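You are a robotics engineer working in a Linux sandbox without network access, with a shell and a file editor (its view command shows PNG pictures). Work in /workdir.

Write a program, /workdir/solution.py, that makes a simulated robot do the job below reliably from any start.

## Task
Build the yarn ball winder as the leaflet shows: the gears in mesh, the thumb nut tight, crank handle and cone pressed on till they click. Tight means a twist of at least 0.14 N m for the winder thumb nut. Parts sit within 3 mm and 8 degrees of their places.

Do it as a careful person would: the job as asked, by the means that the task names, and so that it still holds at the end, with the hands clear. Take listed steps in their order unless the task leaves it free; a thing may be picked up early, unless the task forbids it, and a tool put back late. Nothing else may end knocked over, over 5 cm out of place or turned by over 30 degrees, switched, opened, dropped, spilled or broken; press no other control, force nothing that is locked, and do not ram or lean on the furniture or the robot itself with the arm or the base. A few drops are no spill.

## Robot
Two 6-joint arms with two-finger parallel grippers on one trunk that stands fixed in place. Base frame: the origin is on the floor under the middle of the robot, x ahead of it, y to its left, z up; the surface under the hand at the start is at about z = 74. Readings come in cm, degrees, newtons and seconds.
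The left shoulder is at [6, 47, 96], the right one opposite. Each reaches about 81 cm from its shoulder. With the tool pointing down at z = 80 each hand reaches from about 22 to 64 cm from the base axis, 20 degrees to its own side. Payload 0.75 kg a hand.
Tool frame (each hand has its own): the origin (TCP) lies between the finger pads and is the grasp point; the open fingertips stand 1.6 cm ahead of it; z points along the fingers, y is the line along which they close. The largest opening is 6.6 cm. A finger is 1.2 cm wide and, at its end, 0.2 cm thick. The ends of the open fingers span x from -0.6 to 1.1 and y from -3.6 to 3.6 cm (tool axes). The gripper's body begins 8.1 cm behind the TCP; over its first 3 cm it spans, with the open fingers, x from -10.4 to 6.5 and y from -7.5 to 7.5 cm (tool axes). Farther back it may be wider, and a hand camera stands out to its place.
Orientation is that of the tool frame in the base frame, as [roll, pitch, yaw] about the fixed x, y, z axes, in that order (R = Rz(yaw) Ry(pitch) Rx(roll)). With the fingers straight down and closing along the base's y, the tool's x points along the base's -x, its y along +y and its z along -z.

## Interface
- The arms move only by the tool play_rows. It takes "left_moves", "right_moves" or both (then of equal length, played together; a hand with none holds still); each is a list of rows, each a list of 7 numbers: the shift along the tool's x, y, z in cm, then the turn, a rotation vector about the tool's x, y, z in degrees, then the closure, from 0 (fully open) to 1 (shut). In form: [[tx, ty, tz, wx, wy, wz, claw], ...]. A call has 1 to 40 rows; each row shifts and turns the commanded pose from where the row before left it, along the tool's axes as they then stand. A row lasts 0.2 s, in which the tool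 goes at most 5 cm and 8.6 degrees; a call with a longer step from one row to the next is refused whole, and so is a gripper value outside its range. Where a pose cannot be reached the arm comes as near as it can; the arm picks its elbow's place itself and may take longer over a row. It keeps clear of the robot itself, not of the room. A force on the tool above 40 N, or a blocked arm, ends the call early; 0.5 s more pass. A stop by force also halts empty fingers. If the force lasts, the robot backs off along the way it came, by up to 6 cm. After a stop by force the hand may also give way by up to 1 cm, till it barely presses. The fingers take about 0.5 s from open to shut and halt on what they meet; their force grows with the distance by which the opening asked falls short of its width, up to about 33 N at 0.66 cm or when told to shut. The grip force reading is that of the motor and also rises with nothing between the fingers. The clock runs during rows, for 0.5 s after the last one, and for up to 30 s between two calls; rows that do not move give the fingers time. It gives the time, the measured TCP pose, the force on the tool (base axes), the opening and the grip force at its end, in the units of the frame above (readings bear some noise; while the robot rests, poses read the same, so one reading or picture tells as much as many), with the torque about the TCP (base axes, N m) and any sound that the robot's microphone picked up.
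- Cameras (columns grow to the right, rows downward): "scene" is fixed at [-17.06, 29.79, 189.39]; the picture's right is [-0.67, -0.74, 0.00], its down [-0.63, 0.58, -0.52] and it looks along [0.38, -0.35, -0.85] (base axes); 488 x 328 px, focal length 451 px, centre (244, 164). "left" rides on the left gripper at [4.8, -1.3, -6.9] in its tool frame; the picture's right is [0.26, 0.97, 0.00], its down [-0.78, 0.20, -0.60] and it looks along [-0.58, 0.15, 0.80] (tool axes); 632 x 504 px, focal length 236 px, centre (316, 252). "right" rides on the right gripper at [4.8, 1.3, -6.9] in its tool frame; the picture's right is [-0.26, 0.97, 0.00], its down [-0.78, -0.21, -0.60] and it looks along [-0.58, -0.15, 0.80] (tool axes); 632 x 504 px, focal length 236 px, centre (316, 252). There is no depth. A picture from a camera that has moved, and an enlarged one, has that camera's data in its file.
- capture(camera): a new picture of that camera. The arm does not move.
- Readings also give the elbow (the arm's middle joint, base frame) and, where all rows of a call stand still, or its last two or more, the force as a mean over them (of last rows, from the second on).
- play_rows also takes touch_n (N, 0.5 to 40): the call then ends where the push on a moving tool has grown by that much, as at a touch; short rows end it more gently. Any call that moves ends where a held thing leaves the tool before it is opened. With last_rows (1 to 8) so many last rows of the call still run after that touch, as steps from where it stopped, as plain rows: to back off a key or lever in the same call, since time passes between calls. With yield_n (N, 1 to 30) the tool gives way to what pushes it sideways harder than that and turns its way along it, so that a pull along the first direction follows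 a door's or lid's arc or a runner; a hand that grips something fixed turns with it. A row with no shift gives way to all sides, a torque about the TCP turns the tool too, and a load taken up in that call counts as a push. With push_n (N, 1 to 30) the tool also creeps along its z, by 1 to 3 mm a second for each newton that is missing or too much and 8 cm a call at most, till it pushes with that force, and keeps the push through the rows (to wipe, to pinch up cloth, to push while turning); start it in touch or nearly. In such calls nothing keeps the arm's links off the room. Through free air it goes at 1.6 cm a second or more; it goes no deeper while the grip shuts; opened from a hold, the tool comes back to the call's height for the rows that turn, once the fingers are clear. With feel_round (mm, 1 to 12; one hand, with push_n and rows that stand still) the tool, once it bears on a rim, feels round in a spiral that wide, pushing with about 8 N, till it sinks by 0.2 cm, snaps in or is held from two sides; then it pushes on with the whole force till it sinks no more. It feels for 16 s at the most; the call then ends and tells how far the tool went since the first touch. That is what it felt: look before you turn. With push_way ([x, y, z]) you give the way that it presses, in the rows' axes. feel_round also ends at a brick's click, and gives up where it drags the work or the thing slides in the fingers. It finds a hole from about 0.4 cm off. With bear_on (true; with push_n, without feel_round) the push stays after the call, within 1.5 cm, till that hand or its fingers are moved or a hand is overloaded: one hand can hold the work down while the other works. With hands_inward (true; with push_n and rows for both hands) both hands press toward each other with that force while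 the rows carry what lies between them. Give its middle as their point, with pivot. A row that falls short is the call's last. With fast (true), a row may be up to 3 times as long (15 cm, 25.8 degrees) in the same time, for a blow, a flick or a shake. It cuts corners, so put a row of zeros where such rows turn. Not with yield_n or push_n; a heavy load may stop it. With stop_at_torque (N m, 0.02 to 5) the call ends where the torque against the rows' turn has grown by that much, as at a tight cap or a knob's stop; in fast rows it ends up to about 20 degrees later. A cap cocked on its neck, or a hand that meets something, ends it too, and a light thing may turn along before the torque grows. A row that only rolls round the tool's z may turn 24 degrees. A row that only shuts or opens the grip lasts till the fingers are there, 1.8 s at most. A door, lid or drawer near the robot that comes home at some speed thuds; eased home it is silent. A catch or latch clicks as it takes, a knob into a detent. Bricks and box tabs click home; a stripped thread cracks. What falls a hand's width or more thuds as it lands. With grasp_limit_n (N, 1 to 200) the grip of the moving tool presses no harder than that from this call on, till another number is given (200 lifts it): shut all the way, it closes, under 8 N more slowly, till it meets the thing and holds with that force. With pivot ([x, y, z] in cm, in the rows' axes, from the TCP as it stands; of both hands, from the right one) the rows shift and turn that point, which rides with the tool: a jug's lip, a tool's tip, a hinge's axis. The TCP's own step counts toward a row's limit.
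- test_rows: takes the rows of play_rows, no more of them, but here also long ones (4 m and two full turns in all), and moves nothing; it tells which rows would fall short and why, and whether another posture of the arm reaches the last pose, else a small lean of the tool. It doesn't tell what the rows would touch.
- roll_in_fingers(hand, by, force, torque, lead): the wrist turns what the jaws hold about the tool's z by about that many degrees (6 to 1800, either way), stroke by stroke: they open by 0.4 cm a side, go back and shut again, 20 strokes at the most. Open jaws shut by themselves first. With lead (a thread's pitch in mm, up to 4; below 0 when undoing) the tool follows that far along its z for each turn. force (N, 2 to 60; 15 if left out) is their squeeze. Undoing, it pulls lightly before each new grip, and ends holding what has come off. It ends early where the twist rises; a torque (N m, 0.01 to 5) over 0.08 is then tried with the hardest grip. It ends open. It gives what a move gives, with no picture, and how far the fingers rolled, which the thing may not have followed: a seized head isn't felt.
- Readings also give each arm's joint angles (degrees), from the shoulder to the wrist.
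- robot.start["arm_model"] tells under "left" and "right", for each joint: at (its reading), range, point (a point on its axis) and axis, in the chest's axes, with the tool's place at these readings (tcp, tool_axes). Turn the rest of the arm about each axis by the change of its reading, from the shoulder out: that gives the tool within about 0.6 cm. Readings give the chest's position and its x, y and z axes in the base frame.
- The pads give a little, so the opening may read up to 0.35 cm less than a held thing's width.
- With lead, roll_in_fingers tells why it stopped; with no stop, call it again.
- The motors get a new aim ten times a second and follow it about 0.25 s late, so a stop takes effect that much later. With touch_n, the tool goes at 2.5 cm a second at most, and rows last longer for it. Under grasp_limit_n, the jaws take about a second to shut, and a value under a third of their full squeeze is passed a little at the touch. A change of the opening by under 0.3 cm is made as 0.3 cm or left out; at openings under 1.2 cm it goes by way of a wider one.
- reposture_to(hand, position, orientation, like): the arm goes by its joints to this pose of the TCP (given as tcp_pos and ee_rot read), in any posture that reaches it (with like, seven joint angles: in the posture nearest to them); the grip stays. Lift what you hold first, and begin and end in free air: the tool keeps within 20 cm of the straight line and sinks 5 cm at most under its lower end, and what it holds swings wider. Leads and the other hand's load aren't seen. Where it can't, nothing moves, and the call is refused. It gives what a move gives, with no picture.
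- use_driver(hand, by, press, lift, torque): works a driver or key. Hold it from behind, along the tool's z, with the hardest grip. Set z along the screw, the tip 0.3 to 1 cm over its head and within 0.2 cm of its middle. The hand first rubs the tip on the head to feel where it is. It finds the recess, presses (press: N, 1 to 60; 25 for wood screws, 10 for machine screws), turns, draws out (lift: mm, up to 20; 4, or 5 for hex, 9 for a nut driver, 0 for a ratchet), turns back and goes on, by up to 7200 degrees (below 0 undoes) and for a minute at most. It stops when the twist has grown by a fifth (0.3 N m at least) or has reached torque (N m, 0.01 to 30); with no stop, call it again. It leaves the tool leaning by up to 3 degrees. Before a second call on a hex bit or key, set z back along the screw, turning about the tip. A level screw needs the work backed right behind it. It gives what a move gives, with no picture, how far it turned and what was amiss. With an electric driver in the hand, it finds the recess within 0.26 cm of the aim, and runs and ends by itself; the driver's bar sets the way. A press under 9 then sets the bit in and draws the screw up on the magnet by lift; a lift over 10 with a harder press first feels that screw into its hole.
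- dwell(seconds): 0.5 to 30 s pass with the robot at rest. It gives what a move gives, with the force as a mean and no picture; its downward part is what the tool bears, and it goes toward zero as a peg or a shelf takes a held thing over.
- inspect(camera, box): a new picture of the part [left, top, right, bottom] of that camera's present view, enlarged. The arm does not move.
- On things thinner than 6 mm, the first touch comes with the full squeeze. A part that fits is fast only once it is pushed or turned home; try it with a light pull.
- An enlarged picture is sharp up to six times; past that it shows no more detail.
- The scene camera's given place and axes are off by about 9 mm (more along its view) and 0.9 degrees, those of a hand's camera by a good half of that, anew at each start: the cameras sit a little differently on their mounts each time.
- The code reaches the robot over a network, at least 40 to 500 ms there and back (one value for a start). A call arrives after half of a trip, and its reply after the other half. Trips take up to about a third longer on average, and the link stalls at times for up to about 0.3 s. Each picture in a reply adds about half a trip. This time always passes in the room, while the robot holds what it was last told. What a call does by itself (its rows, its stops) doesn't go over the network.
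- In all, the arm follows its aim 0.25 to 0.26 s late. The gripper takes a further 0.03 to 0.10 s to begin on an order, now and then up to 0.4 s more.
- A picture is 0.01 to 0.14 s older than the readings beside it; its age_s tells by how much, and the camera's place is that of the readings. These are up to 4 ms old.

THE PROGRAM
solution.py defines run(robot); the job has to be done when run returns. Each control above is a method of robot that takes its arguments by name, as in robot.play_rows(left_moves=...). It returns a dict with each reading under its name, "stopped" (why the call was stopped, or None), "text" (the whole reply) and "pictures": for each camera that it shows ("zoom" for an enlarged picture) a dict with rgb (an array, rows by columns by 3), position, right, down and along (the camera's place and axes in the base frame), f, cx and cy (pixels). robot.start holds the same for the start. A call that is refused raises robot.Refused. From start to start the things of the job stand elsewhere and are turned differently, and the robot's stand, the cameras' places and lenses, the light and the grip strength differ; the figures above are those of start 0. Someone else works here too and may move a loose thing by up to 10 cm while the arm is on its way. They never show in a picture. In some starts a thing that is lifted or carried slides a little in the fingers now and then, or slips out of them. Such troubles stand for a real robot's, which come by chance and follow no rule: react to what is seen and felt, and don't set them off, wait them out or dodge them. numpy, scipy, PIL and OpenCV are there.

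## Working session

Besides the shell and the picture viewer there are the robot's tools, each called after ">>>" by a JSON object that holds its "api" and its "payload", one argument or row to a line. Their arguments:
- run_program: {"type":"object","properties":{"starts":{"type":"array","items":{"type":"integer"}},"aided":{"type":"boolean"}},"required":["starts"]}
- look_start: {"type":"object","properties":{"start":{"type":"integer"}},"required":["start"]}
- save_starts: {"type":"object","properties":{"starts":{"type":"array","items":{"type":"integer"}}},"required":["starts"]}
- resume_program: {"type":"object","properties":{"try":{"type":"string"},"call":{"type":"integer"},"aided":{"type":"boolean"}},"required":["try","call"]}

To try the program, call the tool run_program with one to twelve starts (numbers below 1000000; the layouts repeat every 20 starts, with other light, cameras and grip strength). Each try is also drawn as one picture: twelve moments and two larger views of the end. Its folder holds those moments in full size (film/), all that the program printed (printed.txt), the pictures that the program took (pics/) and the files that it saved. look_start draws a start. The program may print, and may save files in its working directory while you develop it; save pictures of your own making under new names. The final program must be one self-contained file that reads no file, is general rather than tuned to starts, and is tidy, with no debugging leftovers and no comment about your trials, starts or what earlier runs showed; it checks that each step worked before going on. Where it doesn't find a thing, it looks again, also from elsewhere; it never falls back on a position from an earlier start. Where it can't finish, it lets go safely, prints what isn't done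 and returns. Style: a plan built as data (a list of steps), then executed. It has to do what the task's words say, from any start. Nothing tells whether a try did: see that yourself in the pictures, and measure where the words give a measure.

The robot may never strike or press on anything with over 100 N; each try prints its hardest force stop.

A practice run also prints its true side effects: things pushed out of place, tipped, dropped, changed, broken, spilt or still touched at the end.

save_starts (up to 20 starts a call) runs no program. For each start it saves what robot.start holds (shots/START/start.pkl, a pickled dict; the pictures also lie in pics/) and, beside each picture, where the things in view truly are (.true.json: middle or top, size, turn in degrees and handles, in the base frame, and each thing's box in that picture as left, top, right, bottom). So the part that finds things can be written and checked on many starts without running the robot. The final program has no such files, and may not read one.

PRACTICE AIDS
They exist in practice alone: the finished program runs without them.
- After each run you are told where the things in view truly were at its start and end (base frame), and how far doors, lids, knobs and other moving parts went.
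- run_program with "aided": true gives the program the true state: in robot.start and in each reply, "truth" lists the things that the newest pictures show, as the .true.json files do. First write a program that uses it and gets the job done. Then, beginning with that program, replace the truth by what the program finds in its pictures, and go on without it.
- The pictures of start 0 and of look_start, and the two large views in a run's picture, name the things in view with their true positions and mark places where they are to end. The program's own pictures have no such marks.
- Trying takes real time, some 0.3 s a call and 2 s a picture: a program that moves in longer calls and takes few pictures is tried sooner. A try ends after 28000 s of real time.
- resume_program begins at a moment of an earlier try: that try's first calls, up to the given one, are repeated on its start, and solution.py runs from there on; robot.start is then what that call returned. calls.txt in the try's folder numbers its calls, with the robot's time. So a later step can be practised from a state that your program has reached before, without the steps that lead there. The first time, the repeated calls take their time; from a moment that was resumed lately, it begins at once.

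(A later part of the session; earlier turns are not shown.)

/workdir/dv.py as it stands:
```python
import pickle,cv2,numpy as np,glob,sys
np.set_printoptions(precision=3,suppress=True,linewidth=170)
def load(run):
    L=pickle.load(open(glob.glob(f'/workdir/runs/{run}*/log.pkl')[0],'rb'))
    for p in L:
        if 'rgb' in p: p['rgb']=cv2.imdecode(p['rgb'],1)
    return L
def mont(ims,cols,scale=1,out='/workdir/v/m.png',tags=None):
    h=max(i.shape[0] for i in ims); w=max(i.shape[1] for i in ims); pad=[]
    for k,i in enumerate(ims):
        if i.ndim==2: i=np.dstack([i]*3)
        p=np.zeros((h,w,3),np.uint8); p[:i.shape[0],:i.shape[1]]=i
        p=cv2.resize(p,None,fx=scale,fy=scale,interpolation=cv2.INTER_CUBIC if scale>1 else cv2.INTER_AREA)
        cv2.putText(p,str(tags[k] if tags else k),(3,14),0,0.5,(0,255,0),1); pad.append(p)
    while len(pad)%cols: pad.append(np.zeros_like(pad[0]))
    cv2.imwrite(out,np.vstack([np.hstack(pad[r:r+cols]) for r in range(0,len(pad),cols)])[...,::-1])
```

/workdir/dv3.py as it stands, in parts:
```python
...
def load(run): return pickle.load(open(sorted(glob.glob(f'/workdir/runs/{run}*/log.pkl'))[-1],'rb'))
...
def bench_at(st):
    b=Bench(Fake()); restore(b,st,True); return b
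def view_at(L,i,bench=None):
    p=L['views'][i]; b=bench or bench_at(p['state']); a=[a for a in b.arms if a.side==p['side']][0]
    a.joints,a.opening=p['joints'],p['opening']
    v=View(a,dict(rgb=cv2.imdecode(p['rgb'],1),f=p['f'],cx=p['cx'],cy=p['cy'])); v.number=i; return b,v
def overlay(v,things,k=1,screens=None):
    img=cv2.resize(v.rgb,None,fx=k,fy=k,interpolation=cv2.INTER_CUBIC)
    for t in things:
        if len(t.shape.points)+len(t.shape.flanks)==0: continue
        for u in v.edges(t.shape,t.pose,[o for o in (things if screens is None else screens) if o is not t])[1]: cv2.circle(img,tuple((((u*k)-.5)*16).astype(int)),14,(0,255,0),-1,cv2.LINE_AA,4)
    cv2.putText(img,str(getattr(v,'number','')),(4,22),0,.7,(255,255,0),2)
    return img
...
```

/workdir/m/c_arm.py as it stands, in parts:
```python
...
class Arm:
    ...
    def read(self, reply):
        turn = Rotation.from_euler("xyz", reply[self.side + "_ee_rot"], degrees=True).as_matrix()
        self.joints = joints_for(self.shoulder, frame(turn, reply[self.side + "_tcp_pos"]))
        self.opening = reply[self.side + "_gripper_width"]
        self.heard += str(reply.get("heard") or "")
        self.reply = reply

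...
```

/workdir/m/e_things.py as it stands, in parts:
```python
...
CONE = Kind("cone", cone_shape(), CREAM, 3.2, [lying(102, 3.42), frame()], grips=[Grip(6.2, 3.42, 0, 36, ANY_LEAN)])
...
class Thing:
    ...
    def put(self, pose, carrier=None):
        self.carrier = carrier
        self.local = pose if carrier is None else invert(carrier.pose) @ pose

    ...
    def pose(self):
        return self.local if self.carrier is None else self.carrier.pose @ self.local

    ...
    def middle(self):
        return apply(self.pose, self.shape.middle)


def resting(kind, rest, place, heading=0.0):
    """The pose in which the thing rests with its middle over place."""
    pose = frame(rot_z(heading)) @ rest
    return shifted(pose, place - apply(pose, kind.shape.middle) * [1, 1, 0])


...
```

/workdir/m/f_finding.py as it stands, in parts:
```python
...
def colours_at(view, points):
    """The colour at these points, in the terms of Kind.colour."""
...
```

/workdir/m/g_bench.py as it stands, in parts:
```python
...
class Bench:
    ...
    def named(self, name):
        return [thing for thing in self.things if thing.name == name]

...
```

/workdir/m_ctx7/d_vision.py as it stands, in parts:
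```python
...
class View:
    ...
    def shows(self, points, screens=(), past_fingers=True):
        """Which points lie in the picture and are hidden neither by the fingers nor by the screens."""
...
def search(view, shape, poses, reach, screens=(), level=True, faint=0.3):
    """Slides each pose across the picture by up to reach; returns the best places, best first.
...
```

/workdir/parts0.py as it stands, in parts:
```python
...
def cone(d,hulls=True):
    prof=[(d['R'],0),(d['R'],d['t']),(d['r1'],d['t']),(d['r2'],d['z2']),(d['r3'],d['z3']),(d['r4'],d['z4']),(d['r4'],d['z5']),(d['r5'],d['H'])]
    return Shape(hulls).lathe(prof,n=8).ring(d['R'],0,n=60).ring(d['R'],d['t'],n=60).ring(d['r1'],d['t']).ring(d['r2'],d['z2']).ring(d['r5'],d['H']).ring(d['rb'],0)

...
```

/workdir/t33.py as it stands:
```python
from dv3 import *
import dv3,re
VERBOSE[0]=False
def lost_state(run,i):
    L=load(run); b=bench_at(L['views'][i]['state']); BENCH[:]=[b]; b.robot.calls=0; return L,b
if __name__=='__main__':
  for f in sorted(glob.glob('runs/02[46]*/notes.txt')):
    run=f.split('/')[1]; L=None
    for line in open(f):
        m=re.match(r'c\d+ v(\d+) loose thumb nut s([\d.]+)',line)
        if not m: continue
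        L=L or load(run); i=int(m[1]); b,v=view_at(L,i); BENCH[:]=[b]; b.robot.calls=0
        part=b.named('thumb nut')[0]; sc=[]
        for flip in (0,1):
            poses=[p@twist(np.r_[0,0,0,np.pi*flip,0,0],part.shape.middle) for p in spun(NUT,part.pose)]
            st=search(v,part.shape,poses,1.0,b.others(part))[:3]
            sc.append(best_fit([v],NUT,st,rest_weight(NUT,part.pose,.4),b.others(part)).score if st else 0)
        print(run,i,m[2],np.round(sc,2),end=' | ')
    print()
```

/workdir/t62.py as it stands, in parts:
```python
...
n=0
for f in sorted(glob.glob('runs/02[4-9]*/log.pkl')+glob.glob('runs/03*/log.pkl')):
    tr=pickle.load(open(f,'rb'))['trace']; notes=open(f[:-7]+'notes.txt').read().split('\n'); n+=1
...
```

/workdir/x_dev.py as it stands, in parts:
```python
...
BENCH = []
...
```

>>> {"api": "run_program", "payload": {
  "starts": [69,70,71,72,73,74,75]
}}

```text
start 69: the program ran to its end; ended at 351 s after 131 calls; force stops 0; side effects: none; picture: runs/033_start69/film.png
truly, at the start (base frame, cm): brass spacer middle [61.6, 15.4, 74.5], turned 43.0 degrees; brass spacer middle [41.6, -5.0, 74.5], turned -46.0 degrees; large gear middle [55.9, -32.7, 75.7], turned 103.0 degrees; small gear middle [31.9, 0.0, 76.0], turned 30.0 degrees; yarn guide middle [57.7, 6.0, 80.0], turned -69.0 degrees; winder thumb nut middle [57.1, -20.0, 74.6], turned -29.0 degrees; crank handle middle [42.4, -3.5, 75.5], turned -169.0 degrees; winding cone middle [36.7, -41.5, 76.6], turned -169.0 degrees; safety pin box middle [52.5, 29.0, 74.8], turned -97.0 degrees; parts holder middle [58.8, 3.2, 75.6], turned -69.0 degrees; teal mailer right inner wall middle [42.8, 37.7, 74.1], turned to 0.0 degrees (shut 90.0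, open 0.0); teal mailer right wall top middle [42.8, 41.4, 74.1], turned to 0.0 degrees (shut 90.0, open 0.0)
truly, at the end (base frame, cm): brass spacer middle [61.6, 15.4, 74.5], turned 43.0 degrees; brass spacer middle [41.4, -5.5, 74.5], turned -45.0 degrees; large gear middle [55.9, -32.7, 75.7], turned 103.0 degrees; small gear middle [31.9, 0.0, 76.0], turned 30.0 degrees; yarn guide middle [57.7, 6.0, 80.0], turned -69.0 degrees; winder thumb nut middle [57.1, -20.0, 74.6], turned -29.0 degrees; crank handle middle [40.8, -9.1, 74.9], turned -161.0 degrees; winding cone middle [36.7, -41.5, 76.6], turned -169.0 degrees; teal mailer right front ear middle [33.1, 46.1, 74.1], turned to -0.0 degrees (shut 90.0, open 0.0); teal mailer right inner wall middle [42.8, 37.7, 74.1], turned to 0.0 degrees (shut 90.0, open 0.0); teal mailer right wall top middle [42.8, 41.4, 74.1], turned to 0.0 degrees (shut 90.0, open 0.0); teal mailer right outer wall middle [42.8, 45.2, 74.1], turned to 0.0 degrees (shut 90.0, open 0.0); safety pin box middle [52.5, 29.0, 74.8], turned -97.0 degrees; teal mailer front wall middle [33.0, 59.0, 74.1], turned to 0.0 degrees (shut 90.0, open 0.0); teal mailer right back ear middle [52.5, 46.1, 74.1], turned to 0.0 degrees (shut 90.0, open 0.0); teal mailer middle [42.8, 59.0, 74.1], turned -90.0 degrees
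truly, parts that move: teal mailer right inner wall turns from 90 (shut) to 0 (open) degrees: 0 at the start, 0 to 0 on the way, 0 at the end; teal mailer right wall top turns from 90 (shut) to 0 (open) degrees: 0 at the start, 0 to 0 on the way, 0 at the end; teal mailer right front ear turns from 90 (shut) to 0 (open) degrees: -0 at the start, -0 to -0 on the way, -0 at the end; teal mailer right outer wall turns from 90 (shut) to 0 (open) degrees: 0 at the start, 0 to 0 on the way, 0 at the end; teal mailer front wall turns from 90 (shut) to 0 (open) degrees: 0 at the start, 0 to 0 on the way, 0 at the end; teal mailer right back ear turns from 90 (shut) to 0 (open) degrees: 0 at the start, 0 to 0 on the way, 0 at the end; teal mailer right lid wing turns from 90 (shut) to 0 (open) degrees: 0 at the start, 0 to 0 on the way, 0 at the end
['there is no way to move the spacer', 'there is no way to move the spacer', 'there is no way to move the spacer', 'there is no way to move the spacer', 'there is no way to move the spacer', 'there is no way to move the spacer', 'there is no way to move the spacer', 'there is no way to move the spacer', 'there is no way to move the spacer', 'there is no way to move the spacer', ''] LEFT 8 calls 131 views 38 cpu 261 MB 645

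start 70: the program ran to its end; ended at 1311 s after 615 calls; force stops 0; side effects: none; picture: runs/033_start70/film.png
truly, at the start (base frame, cm): brass spacer middle [29.7, -38.6, 74.5], turned 87.0 degrees; brass spacer middle [25.9, -1.8, 74.5], turned -5.0 degrees; large gear middle [43.6, -44.3, 75.7], turned -57.0 degrees; small gear middle [50.0, -23.7, 76.0], turned -6.0 degrees; yarn guide middle [50.3, 8.4, 80.0], turned -110.0 degrees; winder thumb nut middle [28.1, -16.4, 74.6], turned 161.0 degrees; crank handle middle [48.3, -3.2, 74.9], turned -11.0 degrees; winding cone middle [23.8, -25.4, 76.5], turned 5.0 degrees; parts holder middle [49.2, 5.5, 75.6], turned -110.0 degrees; safety pin box middle [42.5, 24.0, 74.8], turned -97.0 degrees; leaflet middle [68.4, -18.7, 87.3], turned -90.0 degrees; teal mailer right inner wall middle [32.8, 32.7, 74.1], turned to 0.0 degrees (shut 90.0, open 0.0)
truly, at the end (base frame, cm): brass spacer middle [38.2, -23.7, 76.5], turned 108.0 degrees; brass spacer middle [38.2, -14.5, 76.5], turned -21.0 degrees; large gear middle [38.2, -23.7, 78.7], turned -18.0 degrees; small gear middle [38.2, -14.5, 79.0], turned -10.0 degrees; yarn guide middle [38.2, -6.3, 80.2], turned -90.0 degrees; winder thumb nut middle [38.2, -23.7, 80.6], turned 142.0 degrees; crank handle middle [42.3, -25.1, 80.7], turned 76.0 degrees; winding cone middle [38.2, -14.5, 83.8], turned 118.0 degrees; teal mailer right inner wall middle [32.8, 32.7, 74.1], turned to 0.0 degrees (shut 90.0, open 0.0); teal mailer right wall top middle [32.8, 36.4, 74.1], turned to 0.0 degrees (shut 90.0, open 0.0); teal mailer right outer wall middle [32.8, 40.2, 74.1], turned to 0.0 degrees (shut 90.0, open 0.0); safety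 pin box middle [42.5, 24.0, 74.8], turned -97.0 degrees; teal mailer right back ear middle [42.5, 41.1, 74.1], turned to 0.0 degrees (shut 90.0, open 0.0); teal mailer middle [32.8, 54.0, 74.1], turned -90.0 degrees; teal mailer back wall middle [42.7, 54.0, 74.1], turned to -0.0 degrees (shut 90.0, open 0.0); teal mailer right lid wing middle [52.4, 42.2, 74.1], turned to 0.0 degrees (shut 90.0, open 0.0)
truly, parts that move: teal mailer right inner wall turns from 90 (shut) to 0 (open) degrees: 0 at the start, 0 to 0 on the way, 0 at the end; teal mailer right wall top turns from 90 (shut) to 0 (open) degrees: 0 at the start, 0 to 0 on the way, 0 at the end; teal mailer right outer wall turns from 90 (shut) to 0 (open) degrees: 0 at the start, 0 to 0 on the way, 0 at the end; teal mailer right back ear turns from 90 (shut) to 0 (open) degrees: 0 at the start, 0 to 0 on the way, 0 at the end; teal mailer back wall turns from 90 (shut) to 0 (open) degrees: -0 at the start, -0 to -0 on the way, -0 at the end; teal mailer right lid wing turns from 90 (shut) to 0 (open) degrees: 0 at the start, 0 to 0 on the way, 0 at the end; teal mailer right front ear turns from 90 (shut) to 0 (open) degrees: -0 at the start, -0 to -0 on the way, -0 at the end; teal mailer front wall turns from 90 (shut) to 0 (open) degrees: 0 at the start, 0 to 0 on the way, 0 at the end
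['dropped spacer', 'dropped crank ', 'dropped yarn g', 'the yarn guide does not sit on the winde', ''] LEFT 0 calls 615 views 211 cpu 294 MB 458

start 71: the program ran to its end; ended at 1211 s after 587 calls; force stops 0; side effects: none; picture: runs/033_start71/film.png
truly, at the start (base frame, cm): brass spacer middle [28.3, -8.5, 74.5], turned -11.0 degrees; brass spacer middle [36.8, -35.7, 74.5], turned 175.0 degrees; large gear middle [58.3, -45.4, 75.7], turned 7.0 degrees; small gear middle [32.4, 2.2, 76.0], turned 96.0 degrees; yarn guide middle [44.0, 10.8, 80.0], turned -79.0 degrees; winder thumb nut middle [27.1, -31.7, 74.6], turned 140.0 degrees; crank handle middle [41.3, -26.5, 76.9], turned -128.0 degrees; winding cone middle [38.7, -47.8, 76.5], turned -147.0 degrees; parts holder middle [44.6, 7.9, 75.6], turned -79.0 degrees; safety pin box middle [47.5, 24.0, 74.8], turned -97.0 degrees; leaflet middle [66.2, -14.3, 87.3], turned -83.0 degrees; teal mailer right inner wall middle [37.8, 32.7, 74.1], turned to 0.0 degrees (shut 90.0, open 0.0); teal mailer right wall top middle [37.8, 36.4, 74.1], turned to 0.0 degrees (shut 90.0, open 0.0); teal mailer right outer wall middle [37.8, 40.2, 74.1], turned to 0.0 degrees (shut 90.0, open 0.0)
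truly, at the end (base frame, cm): brass spacer middle [43.2, -14.5, 76.5], turned -27.0 degrees; large gear middle [43.2, -23.7, 78.7], turned 16.0 degrees; small gear middle [43.2, -14.5, 79.0], turned 94.0 degrees; yarn guide middle [43.2, -6.3, 80.2], turned -92.0 degrees; winder thumb nut middle [43.2, -23.7, 80.5], turned 134.0 degrees; crank handle middle [47.4, -22.5, 80.7], turned -43.0 degrees; winding cone middle [43.2, -14.5, 83.8], turned 157.0 degrees; teal mailer right front ear middle [28.1, 41.1, 74.1], turned to -0.0 degrees (shut 90.0, open 0.0); teal mailer right inner wall middle [37.8, 32.7, 74.1], turned to 0.0 degrees (shut 90.0, open 0.0); teal mailer right wall top middle [37.8, 36.4, 74.1], turned to 0.0 degrees (shut 90.0, open 0.0); teal mailer right outer wall middle [37.8, 40.2, 74.1], turned to 0.0 degrees (shut 90.0, open 0.0); safety pin box middle [47.5, 24.0, 74.8], turned -97.0 degrees; teal mailer front wall middle [28.0, 54.0, 74.1], turned to 0.0 degrees (shut 90.0, open 0.0); teal mailer right back ear middle [47.5, 41.1, 74.1], turned to 0.0 degrees (shut 90.0, open 0.0); teal mailer middle [37.8, 54.0, 74.1], turned -90.0 degrees; parts holder middle [44.5, 8.0, 75.6], turned -79.0 degrees
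truly, parts that move: teal mailer right inner wall turns from 90 (shut) to 0 (open) degrees: 0 at the start, 0 to 0 on the way, 0 at the end; teal mailer right wall top turns from 90 (shut) to 0 (open) degrees: 0 at the start, 0 to 0 on the way, 0 at the end; teal mailer right outer wall turns from 90 (shut) to 0 (open) degrees: 0 at the start, 0 to 0 on the way, 0 at the end; teal mailer right front ear turns from 90 (shut) to 0 (open) degrees: -0 at the start, -0 to -0 on the way, -0 at the end; teal mailer front wall turns from 90 (shut) to 0 (open) degrees: 0 at the start, 0 to 0 on the way, 0 at the end; teal mailer right back ear turns from 90 (shut) to 0 (open) degrees: 0 at the start, 0 to 0 on the way, 0 at the end; teal mailer right lid wing turns from 90 (shut) to 0 (open) degrees: 0 at the start, 0 to 0 on the way, 0 at the end
['dropped large ', 'dropped small ', 'dropped crank ', 'the crank handle is not where it was', 'dropped cone', ''] LEFT 0 calls 587 views 188 cpu 229 MB 458

start 72: the program ran to its end; ended at 1721 s after 654 calls; force stops 0; side effects: none; picture: runs/033_start72/film.png
truly, at the start (base frame, cm): brass spacer middle [38.3, -22.8, 74.5], turned 43.0 degrees; brass spacer middle [37.2, -1.3, 74.5], turned -31.0 degrees; large gear middle [59.8, -34.2, 75.7], turned 179.0 degrees; small gear middle [62.3, -10.7, 76.0], turned 61.0 degrees; yarn guide middle [52.5, 7.6, 80.0], turned -123.0 degrees; winder thumb nut middle [36.7, -29.1, 74.6], turned 38.0 degrees; crank handle middle [58.9, -22.2, 74.9], turned 27.0 degrees; winding cone middle [35.1, -42.3, 76.6], turned -106.0 degrees; parts holder middle [50.8, 5.1, 75.6], turned -123.0 degrees; safety pin box middle [52.5, 19.0, 74.8], turned -97.0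 degrees; teal mailer right inner wall middle [42.8, 27.7, 74.1], turned to 0.0 degrees (shut 90.0, open 0.0); teal mailer right wall top middle [42.8, 31.4, 74.1], turned to 0.0 degrees (shut 90.0, open 0.0); teal mailer right front ear middle [33.1, 36.1, 74.1], turned to -0.0 degrees (shut 90.0, open 0.0); teal mailer right outer wall middle [42.8, 35.2, 74.1], turned to 0.0 degrees (shut 90.0, open 0.0)
truly, at the end (base frame, cm): brass spacer middle [48.2, -19.5, 76.5], turned 43.0 degrees; brass spacer middle [48.2, -28.7, 76.5], turned -66.0 degrees; large gear middle [48.2, -28.7, 78.7], turned -180.0 degrees; small gear middle [48.2, -19.5, 79.0], turned 128.0 degrees; yarn guide middle [48.2, -11.3, 80.2], turned 90.0 degrees; winder thumb nut middle [48.2, -28.7, 80.5], turned -122.0 degrees; crank handle middle [43.8, -28.7, 80.7], turned -80.0 degrees; winding cone middle [48.2, -19.5, 83.8], turned 176.0 degrees; teal mailer right front ear middle [33.1, 36.1, 74.1], turned to -0.0 degrees (shut 90.0, open 0.0); teal mailer right outer wall middle [42.8, 35.2, 74.1], turned to 0.0 degrees (shut 90.0, open 0.0); teal mailer right wall top middle [42.8, 31.4, 74.1], turned to 0.0 degrees (shut 90.0, open 0.0); teal mailer front wall middle [33.0, 49.0, 74.1], turned to 0.0 degrees (shut 90.0, open 0.0); teal mailer right inner wall middle [42.8, 27.7, 74.1], turned to 0.0 degrees (shut 90.0, open 0.0); teal mailer middle [42.8, 49.0, 74.1], turned -90.0 degrees; teal mailer right back ear middle [52.5, 36.1, 74.1], turned to 0.0 degrees (shut 90.0, open 0.0); safety pin box middle [52.5, 19.0, 74.8], turned -97.0 degrees
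truly, parts that move: teal mailer right inner wall turns from 90 (shut) to 0 (open) degrees: 0 at the start, 0 to 0 on the way, 0 at the end; teal mailer right wall top turns from 90 (shut) to 0 (open) degrees: 0 at the start, 0 to 0 on the way, 0 at the end; teal mailer right front ear turns from 90 (shut) to 0 (open) degrees: -0 at the start, -0 to -0 on the way, -0 at the end; teal mailer right outer wall turns from 90 (shut) to 0 (open) degrees: 0 at the start, 0 to 0 on the way, 0 at the end; teal mailer front wall turns from 90 (shut) to 0 (open) degrees: 0 at the start, 0 to 0 on the way, 0 at the end; teal mailer right back ear turns from 90 (shut) to 0 (open) degrees: 0 at the start, 0 to 0 on the way, 0 at the end; teal mailer right lid wing turns from 90 (shut) to 0 (open) degrees: 0 at the start, 0 to 0 on the way, 0 at the end; teal mailer left front ear turns from 90 (shut) to 0 (open) degrees: -0 at the start, -0 to -0 on the way, -0 at the end
['dropped thumb ', 'dropped crank ', 'dropped cone', 'dropped yarn g', ''] LEFT 0 calls 654 views 205 cpu 319 MB 456

start 73: the program ran to its end; ended at 1485 s after 649 calls; force stops 0; side effects: none; picture: runs/033_start73/film.png
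truly, at the start (base frame, cm): brass spacer middle [35.4, -11.2, 74.5], turned -107.0 degrees; brass spacer middle [37.6, -32.2, 74.5], turned -132.0 degrees; large gear middle [49.3, -37.3, 75.7], turned -15.0 degrees; small gear middle [32.4, 0.2, 76.0], turned 87.0 degrees; yarn guide middle [56.9, 13.3, 80.0], turned -108.0 degrees; winder thumb nut middle [34.9, -16.9, 74.6], turned 22.0 degrees; crank handle middle [57.8, -24.6, 74.9], turned -36.0 degrees; winding cone middle [33.3, -42.6, 76.6], turned -90.0 degrees; parts holder middle [56.0, 10.4, 75.6], turned -108.0 degrees; safety pin box middle [52.5, 29.0, 74.8], turned -97.0 degrees; teal mailer right inner wall middle [42.8, 37.7, 74.1], turned to 0.0 degrees (shut 90.0, open 0.0); teal mailer right wall top middle [42.8, 41.4, 74.1], turned to 0.0 degrees (shut 90.0, open 0.0)
truly, at the end (base frame, cm): brass spacer middle [48.2, -9.5, 76.5], turned -120.0 degrees; large gear middle [48.2, -18.7, 78.7], turned 11.0 degrees; small gear middle [48.2, -9.5, 79.0], turned 53.0 degrees; yarn guide middle [48.2, -1.3, 80.2], turned -90.0 degrees; winder thumb nut middle [48.2, -18.7, 80.5], turned -2.0 degrees; crank handle middle [52.5, -17.9, 80.7], turned 159.0 degrees; winding cone middle [48.2, -9.5, 83.8], turned -120.0 degrees; teal mailer right front ear middle [33.1, 46.1, 74.1], turned to -0.0 degrees (shut 90.0, open 0.0); teal mailer right inner wall middle [42.8, 37.7, 74.1], turned to 0.0 degrees (shut 90.0, open 0.0); teal mailer right wall top middle [42.8, 41.4, 74.1], turned to 0.0 degrees (shut 90.0, open 0.0); teal mailer right outer wall middle [42.8, 45.2, 74.1], turned to 0.0 degrees (shut 90.0, open 0.0); safety pin box middle [52.5, 29.0, 74.8], turned -97.0 degrees; teal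 mailer front wall middle [33.0, 59.0, 74.1], turned to 0.0 degrees (shut 90.0, open 0.0); teal mailer right back ear middle [52.5, 46.1, 74.1], turned to 0.0 degrees (shut 90.0, open 0.0); teal mailer middle [42.8, 59.0, 74.1], turned -90.0 degrees
truly, parts that move: teal mailer right inner wall turns from 90 (shut) to 0 (open) degrees: 0 at the start, 0 to 0 on the way, 0 at the end; teal mailer right wall top turns from 90 (shut) to 0 (open) degrees: 0 at the start, 0 to 0 on the way, 0 at the end; teal mailer right front ear turns from 90 (shut) to 0 (open) degrees: -0 at the start, -0 to -0 on the way, -0 at the end; teal mailer right outer wall turns from 90 (shut) to 0 (open) degrees: 0 at the start, 0 to 0 on the way, 0 at the end; teal mailer front wall turns from 90 (shut) to 0 (open) degrees: 0 at the start, 0 to 0 on the way, 0 at the end; teal mailer right back ear turns from 90 (shut) to 0 (open) degrees: 0 at the start, 0 to 0 on the way, 0 at the end; teal mailer right lid wing turns from 90 (shut) to 0 (open) degrees: 0 at the start, 0 to 0 on the way, 0 at the end
['dropped spacer', 'the held thing left the tool; the comman', 'dropped crank ', 'dropped yarn g', 'the yarn guide does not sit on the winde', ''] LEFT 0 calls 649 views 213 cpu 238 MB 453

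start 74: the program ran to its end; ended at 1506 s after 679 calls; force stops 0; side effects: none; picture: runs/033_start74/film.png
truly, at the start (base frame, cm): brass spacer middle [57.1, 2.5, 74.5], turned 26.0 degrees; brass spacer middle [51.7, 6.0, 74.5], turned 131.0 degrees; large gear middle [55.5, -36.9, 75.7], turned -120.0 degrees; small gear middle [31.9, -26.8, 76.0], turned 164.0 degrees; yarn guide middle [51.5, 18.7, 80.0], turned -97.0 degrees; winder thumb nut middle [35.1, 4.4, 74.6], turned 65.0 degrees; crank handle middle [40.2, 3.5, 74.9], turned 178.0 degrees; winding cone middle [60.8, -20.2, 76.6], turned -118.0 degrees; parts holder middle [51.1, 15.7, 75.6], turned -97.0 degrees; safety pin box middle [52.5, 29.0, 74.8], turned -97.0 degrees; teal mailer right inner wall middle [42.8, 37.7, 74.1], turned to 0.0 degrees (shut 90.0, open 0.0); teal mailer right wall top middle [42.8, 41.4, 74.1], turned to 0.0 degrees (shut 90.0, open 0.0)
truly, at the end (base frame, cm): brass spacer middle [48.2, -9.5, 76.5], turned -34.0 degrees; brass spacer middle [48.2, -18.7, 76.5], turned 157.0 degrees; large gear middle [48.2, -18.7, 78.7], turned -78.0 degrees; small gear middle [48.2, -9.5, 79.0], turned 24.0 degrees; yarn guide middle [48.2, -1.3, 80.2], turned -90.0 degrees; winder thumb nut middle [48.2, -18.7, 80.6], turned 92.0 degrees; crank handle middle [49.1, -23.0, 80.7], turned 146.0 degrees; winding cone middle [48.2, -9.5, 83.8], turned 167.0 degrees; teal mailer right front ear middle [33.1, 46.1, 74.1], turned to -0.0 degrees (shut 90.0, open 0.0); teal mailer right inner wall middle [42.8, 37.7, 74.1], turned to 0.0 degrees (shut 90.0, open 0.0); teal mailer right wall top middle [42.8, 41.4, 74.1], turned to 0.0 degrees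 (shut 90.0, open 0.0); teal mailer right outer wall middle [42.8, 45.2, 74.1], turned to 0.0 degrees (shut 90.0, open 0.0); safety pin box middle [52.5, 29.0, 74.8], turned -97.0 degrees; teal mailer front wall middle [33.0, 59.0, 74.1], turned to 0.0 degrees (shut 90.0, open 0.0); parts holder middle [50.9, 15.8, 75.6], turned -95.0 degrees; teal mailer right back ear middle [52.5, 46.1, 74.1], turned to 0.0 degrees (shut 90.0, open 0.0)
truly, parts that move: teal mailer right inner wall turns from 90 (shut) to 0 (open) degrees: 0 at the start, 0 to 0 on the way, 0 at the end; teal mailer right wall top turns from 90 (shut) to 0 (open) degrees: 0 at the start, 0 to 0 on the way, 0 at the end; teal mailer right front ear turns from 90 (shut) to 0 (open) degrees: -0 at the start, -0 to -0 on the way, -0 at the end; teal mailer right outer wall turns from 90 (shut) to 0 (open) degrees: 0 at the start, 0 to 0 on the way, 0 at the end; teal mailer front wall turns from 90 (shut) to 0 (open) degrees: 0 at the start, 0 to 0 on the way, 0 at the end; teal mailer right back ear turns from 90 (shut) to 0 (open) degrees: 0 at the start, 0 to 0 on the way, 0 at the end; teal mailer right lid wing turns from 90 (shut) to 0 (open) degrees: 0 at the start, 0 to 0 on the way, 0 at the end
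['the held thing left the tool; the comman', 'dropped spacer', 'the held thing left the tool; the comman', 'the crank handle is not where it was', 'dropped crank ', ''] LEFT 0 calls 679 views 210 cpu 260 MB 451

start 75: the program ran to its end; ended at 1350 s after 575 calls; force stops 0; side effects: none; picture: runs/033_start75/film.png
truly, at the start (base frame, cm): brass spacer middle [54.1, 14.1, 74.5], turned -81.0 degrees; brass spacer middle [22.2, 4.8, 74.5], turned -1.0 degrees; large gear middle [44.0, -36.6, 75.7], turned -120.0 degrees; small gear middle [27.4, -8.6, 76.0], turned 129.0 degrees; yarn guide middle [49.3, 2.0, 80.0], turned -63.0 degrees; winder thumb nut middle [20.8, -28.3, 74.6], turned -110.0 degrees; crank handle middle [51.4, 21.6, 74.9], turned -56.0 degrees; winding cone middle [46.1, -20.8, 76.6], turned 89.0 degrees; parts holder middle [50.6, -0.7, 75.6], turned -63.0 degrees; safety pin box middle [42.5, 29.0, 74.8], turned -97.0 degrees; teal mailer right inner wall middle [32.8, 37.7, 74.1], turned to 0.0 degrees (shut 90.0, open 0.0); leaflet middle [68.0, -6.5, 87.3], turned -88.0 degrees; teal mailer right wall top middle [32.8, 41.4, 74.1], turned to 0.0 degrees (shut 90.0, open 0.0); teal mailer right outer wall middle [32.8, 45.2, 74.1], turned to 0.0 degrees (shut 90.0, open 0.0)
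truly, at the end (base frame, cm): brass spacer middle [38.2, -18.7, 76.5], turned -91.0 degrees; large gear middle [38.2, -18.7, 78.7], turned -86.0 degrees; small gear middle [38.2, -9.5, 79.0], turned 120.0 degrees; yarn guide middle [38.2, -1.3, 80.2], turned -90.0 degrees; winder thumb nut middle [38.2, -18.7, 80.6], turned -147.0 degrees; crank handle middle [38.5, -23.1, 80.7], turned 26.0 degrees; winding cone middle [38.2, -9.5, 83.8], turned 178.0 degrees; teal mailer right inner wall middle [32.8, 37.7, 74.1], turned to 0.0 degrees (shut 90.0, open 0.0); teal mailer right wall top middle [32.8, 41.4, 74.1], turned to 0.0 degrees (shut 90.0, open 0.0); teal mailer right front ear middle [23.1, 46.1, 74.1], turned to -0.0 degrees (shut 90.0, open 0.0); teal mailer right outer wall middle [32.8, 45.2, 74.1], turned to 0.0 degrees (shut 90.0, open 0.0); safety pin box middle [42.5, 29.0, 74.8], turned -97.0 degrees; teal mailer right back ear middle [42.5, 46.1, 74.1], turned to 0.0 degrees (shut 90.0, open 0.0); teal mailer front wall middle [23.0, 59.0, 74.1], turned to 0.0 degrees (shut 90.0, open 0.0); teal mailer middle [32.8, 59.0, 74.1], turned -90.0 degrees; teal mailer right lid wing middle [52.4, 47.2, 74.1], turned to 0.0 degrees (shut 90.0, open 0.0)
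truly, parts that move: teal mailer right inner wall turns from 90 (shut) to 0 (open) degrees: 0 at the start, 0 to 0 on the way, 0 at the end; teal mailer right wall top turns from 90 (shut) to 0 (open) degrees: 0 at the start, 0 to 0 on the way, 0 at the end; teal mailer right outer wall turns from 90 (shut) to 0 (open) degrees: 0 at the start, 0 to 0 on the way, 0 at the end; teal mailer right front ear turns from 90 (shut) to 0 (open) degrees: -0 at the start, -0 to -0 on the way, -0 at the end; teal mailer right back ear turns from 90 (shut) to 0 (open) degrees: 0 at the start, 0 to 0 on the way, 0 at the end; teal mailer front wall turns from 90 (shut) to 0 (open) degrees: 0 at the start, 0 to 0 on the way, 0 at the end; teal mailer right lid wing turns from 90 (shut) to 0 (open) degrees: 0 at the start, 0 to 0 on the way, 0 at the end
['the spacer is not where it was', 'dropped crank ', 'dropped cone', ''] LEFT 0 calls 575 views 190 cpu 237 MB 457
```

```bash
cd /workdir; head -60 runs/033_start69/notes.txt | sed 's/  */ /g;s/\[ /[/g' | cut -c1-150
```

```text
c0 v-1 STEP find the base and the parts
c58 v26 edge 25.50 1
c58 v26 found large gear 0.90 [56.36 -32.39 75.7 ] 0.00
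c58 v26 found holder 0.77 [59.19 3.57 75.6 ] 0.00
c58 v26 found yarn guide 0.93 [58.09 6.36 79.75] 0.00
c58 v26 found small gear 0.92 [32.13 0.15 76. ] 0.00
c58 v26 found spacer 1.00 [61.97 15.84 74.5 ] 0.00
c58 v26 found spacer 0.80 [41.95 -4.82 74.5 ] 0.00
c58 v26 found thumb nut 0.93 [57.55 -19.78 74.61] 0.00
c58 v26 found crank handle 0.82 [42.8 -3.25 75.54] 111.02
c83 v34 found cone 0.65 [71.82 -21.31 78.2 ] 133.78
c83 v34 STEP make room around the base
c83 v34 move crank handle right take table 21 27 24.46 2.52 [42.8 -3.25 75.54] [37.22 -29.12 74.79] 87
c88 v35 loose crank handle s0.54 n92 d[-0.04 -0.18 0.14] [0.3 1.3 -0.8]
c91 v36 loose crank handle s0.48 n81 d[0.04 0.03 -0. ] [0.5 1.6 -0.3]
c93 v36 arrive [-0.1 -0.03 0.01]
c94 v36 grip 1.76 1.92
c96 v37 held crank handle s0.62 n59 d[-0.81 -1.22 -1.3 ] [-40.5 -17. -16. ]
c96 v37 STEP spacer on the plain axle
c96 v37 SETBACK there is no way to move the spacer
c99 v37 SETBACK there is no way to move the spacer
c102 v37 SETBACK there is no way to move the spacer
c105 v37 SETBACK there is no way to move the spacer
c108 v37 SETBACK there is no way to move the spacer
c111 v37 SETBACK there is no way to move the spacer
c114 v37 SETBACK there is no way to move the spacer
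c117 v37 SETBACK there is no way to move the spacer
c120 v37 SETBACK there is no way to move the spacer
c123 v37 SETBACK there is no way to move the spacer
```

```bash
cd /workdir && python dv3.py 033_start69 "[35,36,37]" 3 0.8 1 && cp v/m.png v/m1.png && python dv3.py 033_start69 "[0,1,2,27]" 2 0.6 35
```

```text
(no output)
```

View /workdir/v/m1.png

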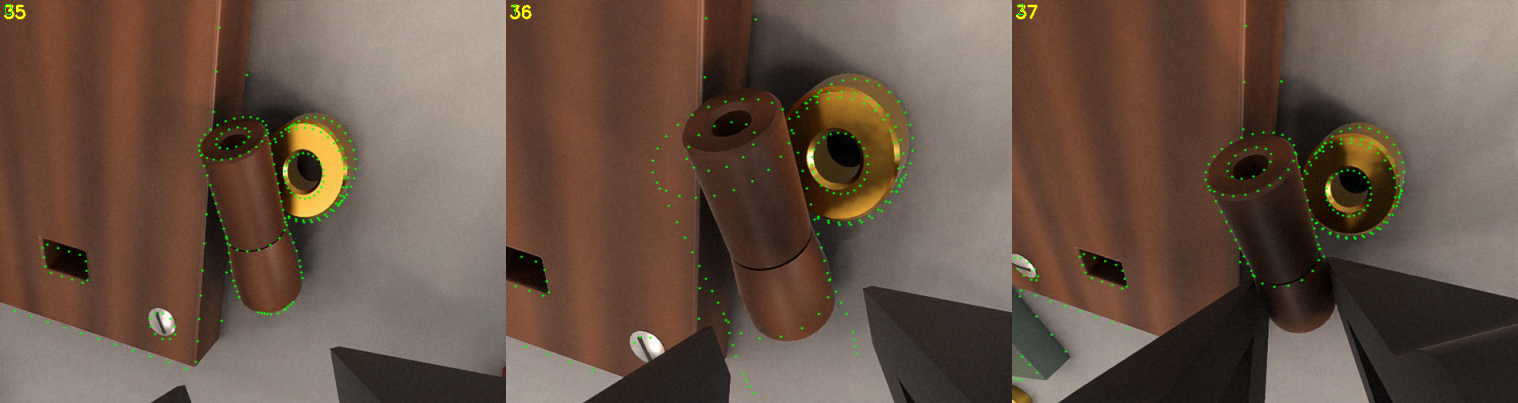

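View /workdir/v/m.png

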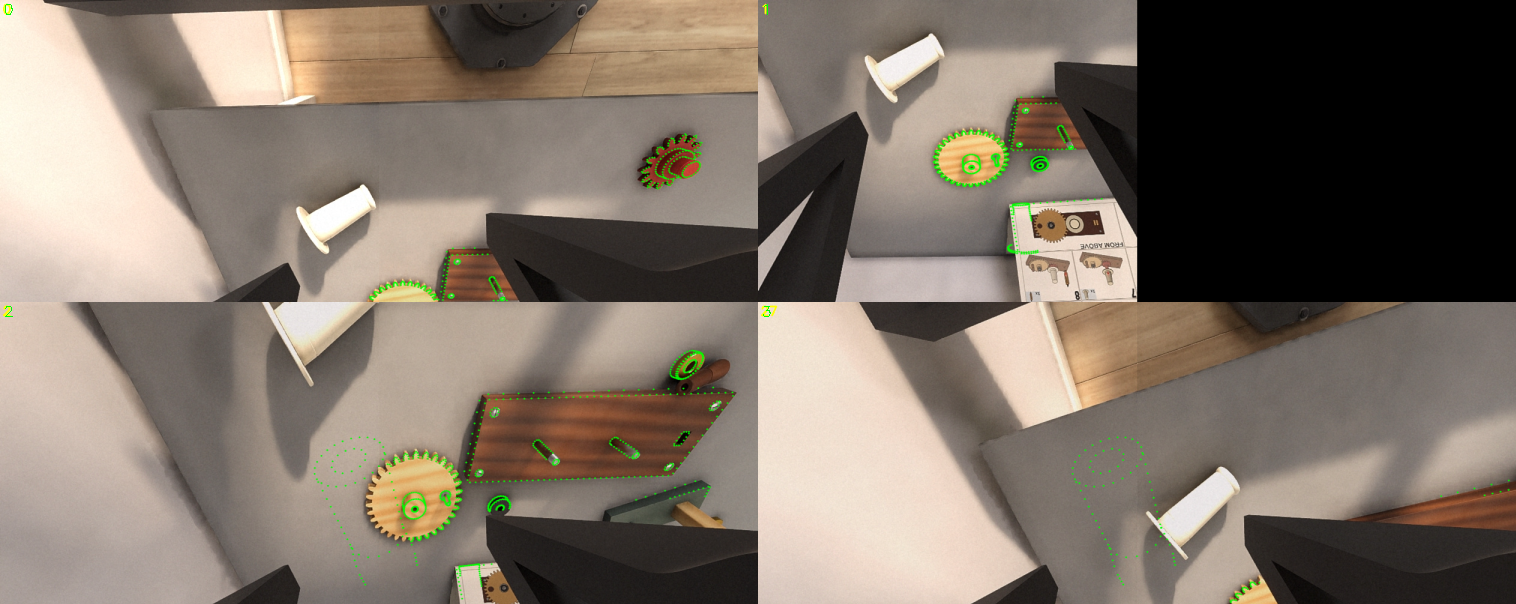

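```bash
cd /workdir && cat > t64.py <<'E'
from t33 import *
for f in sorted(glob.glob('runs/02[7-9]*/log.pkl')+glob.glob('runs/03*/log.pkl')):
    run=f.split('/')[1]; L=load(run)
    if 's1' not in L['states']: continue
    st=L['states']['s1'][1]; b=bench_at(st); BENCH[:]=[b]; b.robot.calls=0
    lf=b.named('leaflet'); cone=b.named('cone')[0]
    if run=='033_start69': cone.put(resting(CONE,CONE.rests[0],np.array([37,-41.3,74]),0))
    cs=[]
    for i in range(26):
        p=L['views'][i]
        if p['rgb'] is None: continue
        v=view_at(L,i,b)[1]
        if v.rgb.shape[1]>1000 and v.shows(cone.middle[None]+[[0,0,0],[1,1,0],[-1,-1,0]]).all():
            cs.append(colours_at(v,(cone.middle+[[0,0,0],[.4,.4,0],[-.4,-.4,0],[.4,-.4,0],[-.4,.4,0]])[None])[0].mean(0))
    cs=np.array(cs); notes=open(f[:-7]+'notes.txt').read()
    print(run[:3],run[9:],'LEAF',np.round(lf[0].pose[:2,3]) if lf else None, len(cs), np.round(cs.min(0),2) if len(cs) else '',np.round(cs.max(0),2) if len(cs) else '', re.search(r'found cone (\S+)',notes)[1])
E
python t64.py
```

```text
027 27 LEAF [80. -3.] 4 [-0.08  0.07  0.51] [-0.02  0.07  0.58] 0.87
027 32 LEAF [ 80. -25.] 2 [0.02 0.08 0.36] [0.05 0.11 0.42] 0.99
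027 34 LEAF [ 80. -15.] 2 [-0.07 -0.06  0.42] [-0.06 -0.01  0.5 ] 0.84
027 35 LEAF [68. -5.] 4 [-0.07 -0.01  0.4 ] [-0.01  0.07  0.49] 0.93
027 36 LEAF [ 75. -23.] 1 [0.03 0.1  0.42] [0.03 0.1  0.42] 0.92
027 37 LEAF [ 82. -16.] 3 [-0.08  0.04  0.34] [0.01 0.07 0.52] 0.99
027 38 LEAF [ 77. -11.] 4 [-0.04  0.05  0.24] [0.02 0.07 0.49] 0.88
027 39 LEAF [67. -1.] 2 [0.02 0.09 0.33] [0.03 0.1  0.38] 0.95
028 30 LEAF [82.  2.] 3 [0.03 0.09 0.13] [0.04 0.1  0.42] 0.89
028 31 LEAF [ 66. -12.] 3 [-0.05  0.05  0.42] [0.01 0.07 0.49] 0.95
028 32 LEAF [ 80. -25.] 2 [0.03 0.09 0.37] [0.04 0.11 0.4 ] 0.98
028 33 LEAF [ 79. -18.] 2 [-0.    0.09  0.39] [0.01 0.09 0.42] 0.97
028 37 LEAF [ 82. -16.] 2 [-0.07  0.06  0.35] [0.02 0.07 0.52] 0.99
028 46 LEAF [ 75. -11.] 2 [0.02 0.07 0.35] [0.04 0.1  0.42] 0.94
028 49 LEAF [78. -2.] 3 [0.02 0.08 0.48] [0.04 0.1  0.58] 0.95
029 40 LEAF [68. -4.] 4 [-0.04  0.04  0.55] [0.03 0.08 0.57] 0.96
029 41 LEAF [ 79. -10.] 2 [-0.03  0.04  0.57] [0.02 0.08 0.57] 0.86
029 42 LEAF [78. -5.] 4 [-0.02  0.07  0.4 ] [0.03 0.08 0.5 ] 0.93Traceback (most recent call last):
  File "/workdir/t64.py", line 6, in <module>
    lf=b.named('leaflet'); cone=b.named('cone')[0]
                                ~~~~~~~~~~~~~~~^^^
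IndexError: list index out of range
```

```bash
cd /workdir && sed -i "s/    lf=b.named('leaflet'); cone=b.named('cone')\[0\]/    if not b.named('cone'): continue\n    lf=b.named('leaflet'); cone=b.named('cone')[0]/; s/runs\/02\[7-9\]/runs\/029/" t64.py && python t64.py | tail -n +4
```

```text
029 44 LEAF [78. -7.] 2 [-0.08 -0.02  0.31] [-0.07  0.    0.39] 0.80
029 52 LEAF [ 80. -27.] 2 [-0.03  0.04  0.44] [0.03 0.1  0.54] 1.00
029 54 LEAF [ 80. -14.] 2 [0.03 0.06 0.59] [0.03 0.09 0.66] 0.94
030 45 LEAF [ 86. -14.] 4 [0.03 0.09 0.34] [0.05 0.12 0.48] 0.99
030 47 LEAF [80. -4.] 3 [-0.03  0.07  0.45] [-0.    0.07  0.5 ] 0.86
030 48 LEAF [ 76. -14.] 2 [0.05 0.12 0.4 ] [0.06 0.14 0.4 ] 0.86
030 50 LEAF [ 69. -19.] 3 [0.04 0.09 0.23] [0.04 0.12 0.4 ] 0.90
030 51 LEAF [ 66. -11.] 3 [0.02 0.08 0.47] [0.05 0.08 0.56] 0.96
030 53 LEAF [ 78. -18.] 2 [0.04 0.1  0.4 ] [0.04 0.11 0.46] 0.96
030 63 LEAF [ 75. -18.] 2 [0.04 0.11 0.35] [0.05 0.11 0.45] 0.95
031 55 LEAF [68. -5.] 4 [-0.07  0.06  0.44] [0.01 0.07 0.62] 0.98
031 56 LEAF [ 76. -23.] 1 [0.03 0.09 0.39] [0.03 0.09 0.39] 0.87
031 57 LEAF [ 82. -16.] 3 [0.03 0.08 0.35] [0.03 0.09 0.44] 0.99
031 58 LEAF [75. -9.] 3 [-0.02  0.08  0.43] [0.01 0.09 0.55] 0.89
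031 59 LEAF [67. -1.] 2 [0.03 0.08 0.28] [0.03 0.1  0.31] 0.95
031 60 LEAF [68. -4.] 4 [-0.05  0.03  0.48] [0.01 0.09 0.57] 0.96
032 61 LEAF [79. -9.] 2 [-0.06 -0.03  0.49] [-0.05  0.05  0.57] 0.90
032 62 LEAF None 4 [-0.02  0.07  0.43] [0.03 0.08 0.51] 0.95
032 64 LEAF [78. -8.] 3 [0.01 0.08 0.46] [0.03 0.09 0.53] 0.90
032 65 LEAF [ 85. -13.] 4 [0.01 0.07 0.34] [0.05 0.11 0.57] 1.01
032 66 LEAF [ 74. -11.] 2 [0.03 0.08 0.35] [0.03 0.09 0.36] 0.96
032 67 LEAF [80. -4.] 3 [-0.11  0.07  0.54] [0.01 0.08 0.57] 0.83
032 68 LEAF [ 76. -13.] 2 [0.04 0.1  0.37] [0.05 0.12 0.41] 0.94
033 69 LEAF [78. -2.] 2 [-0.08 -0.07  0.61] [-0.07 -0.06  0.71] 0.65
033 70 LEAF [82.  2.] 3 [0.04 0.1  0.21] [0.04 0.12 0.39] 0.92
033 71 LEAF [ 66. -12.] 3 [0.02 0.08 0.39] [0.03 0.09 0.46] 0.92
033 72 LEAF [ 80. -24.] 2 [0.01 0.07 0.39] [0.04 0.09 0.57] 1.01
033 73 LEAF [ 78. -18.] 2 [0.04 0.12 0.39] [0.05 0.14 0.4 ] 1.01
033 74 LEAF [ 80. -15.] 2 [-0.08  0.02  0.48] [-0.07  0.03  0.53] 0.90
033 75 LEAF [68. -5.] 4 [-0.02  0.01  0.35] [0.01 0.06 0.52] 0.95
```

```bash
cd /workdir && cat > t65.py <<'E'
from t33 import *
ims=[]
for run in ('033_start70','032_start62','033_start69'):
    L=load(run); b=bench_at(L['states']['s1'][1]); BENCH[:]=[b]
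    vs=[view_at(L,i,b)[1] for i in range(13)]; vs=[v for v in vs if v.rgb.shape[1]>1000]
    for v in sorted(vs,key=lambda v:-v.camera[0,2])[:2]: ims.append(overlay(v,b.named('leaflet')))
mont(ims,2,.55)
E
python t65.py
```

```text
(no output)
```

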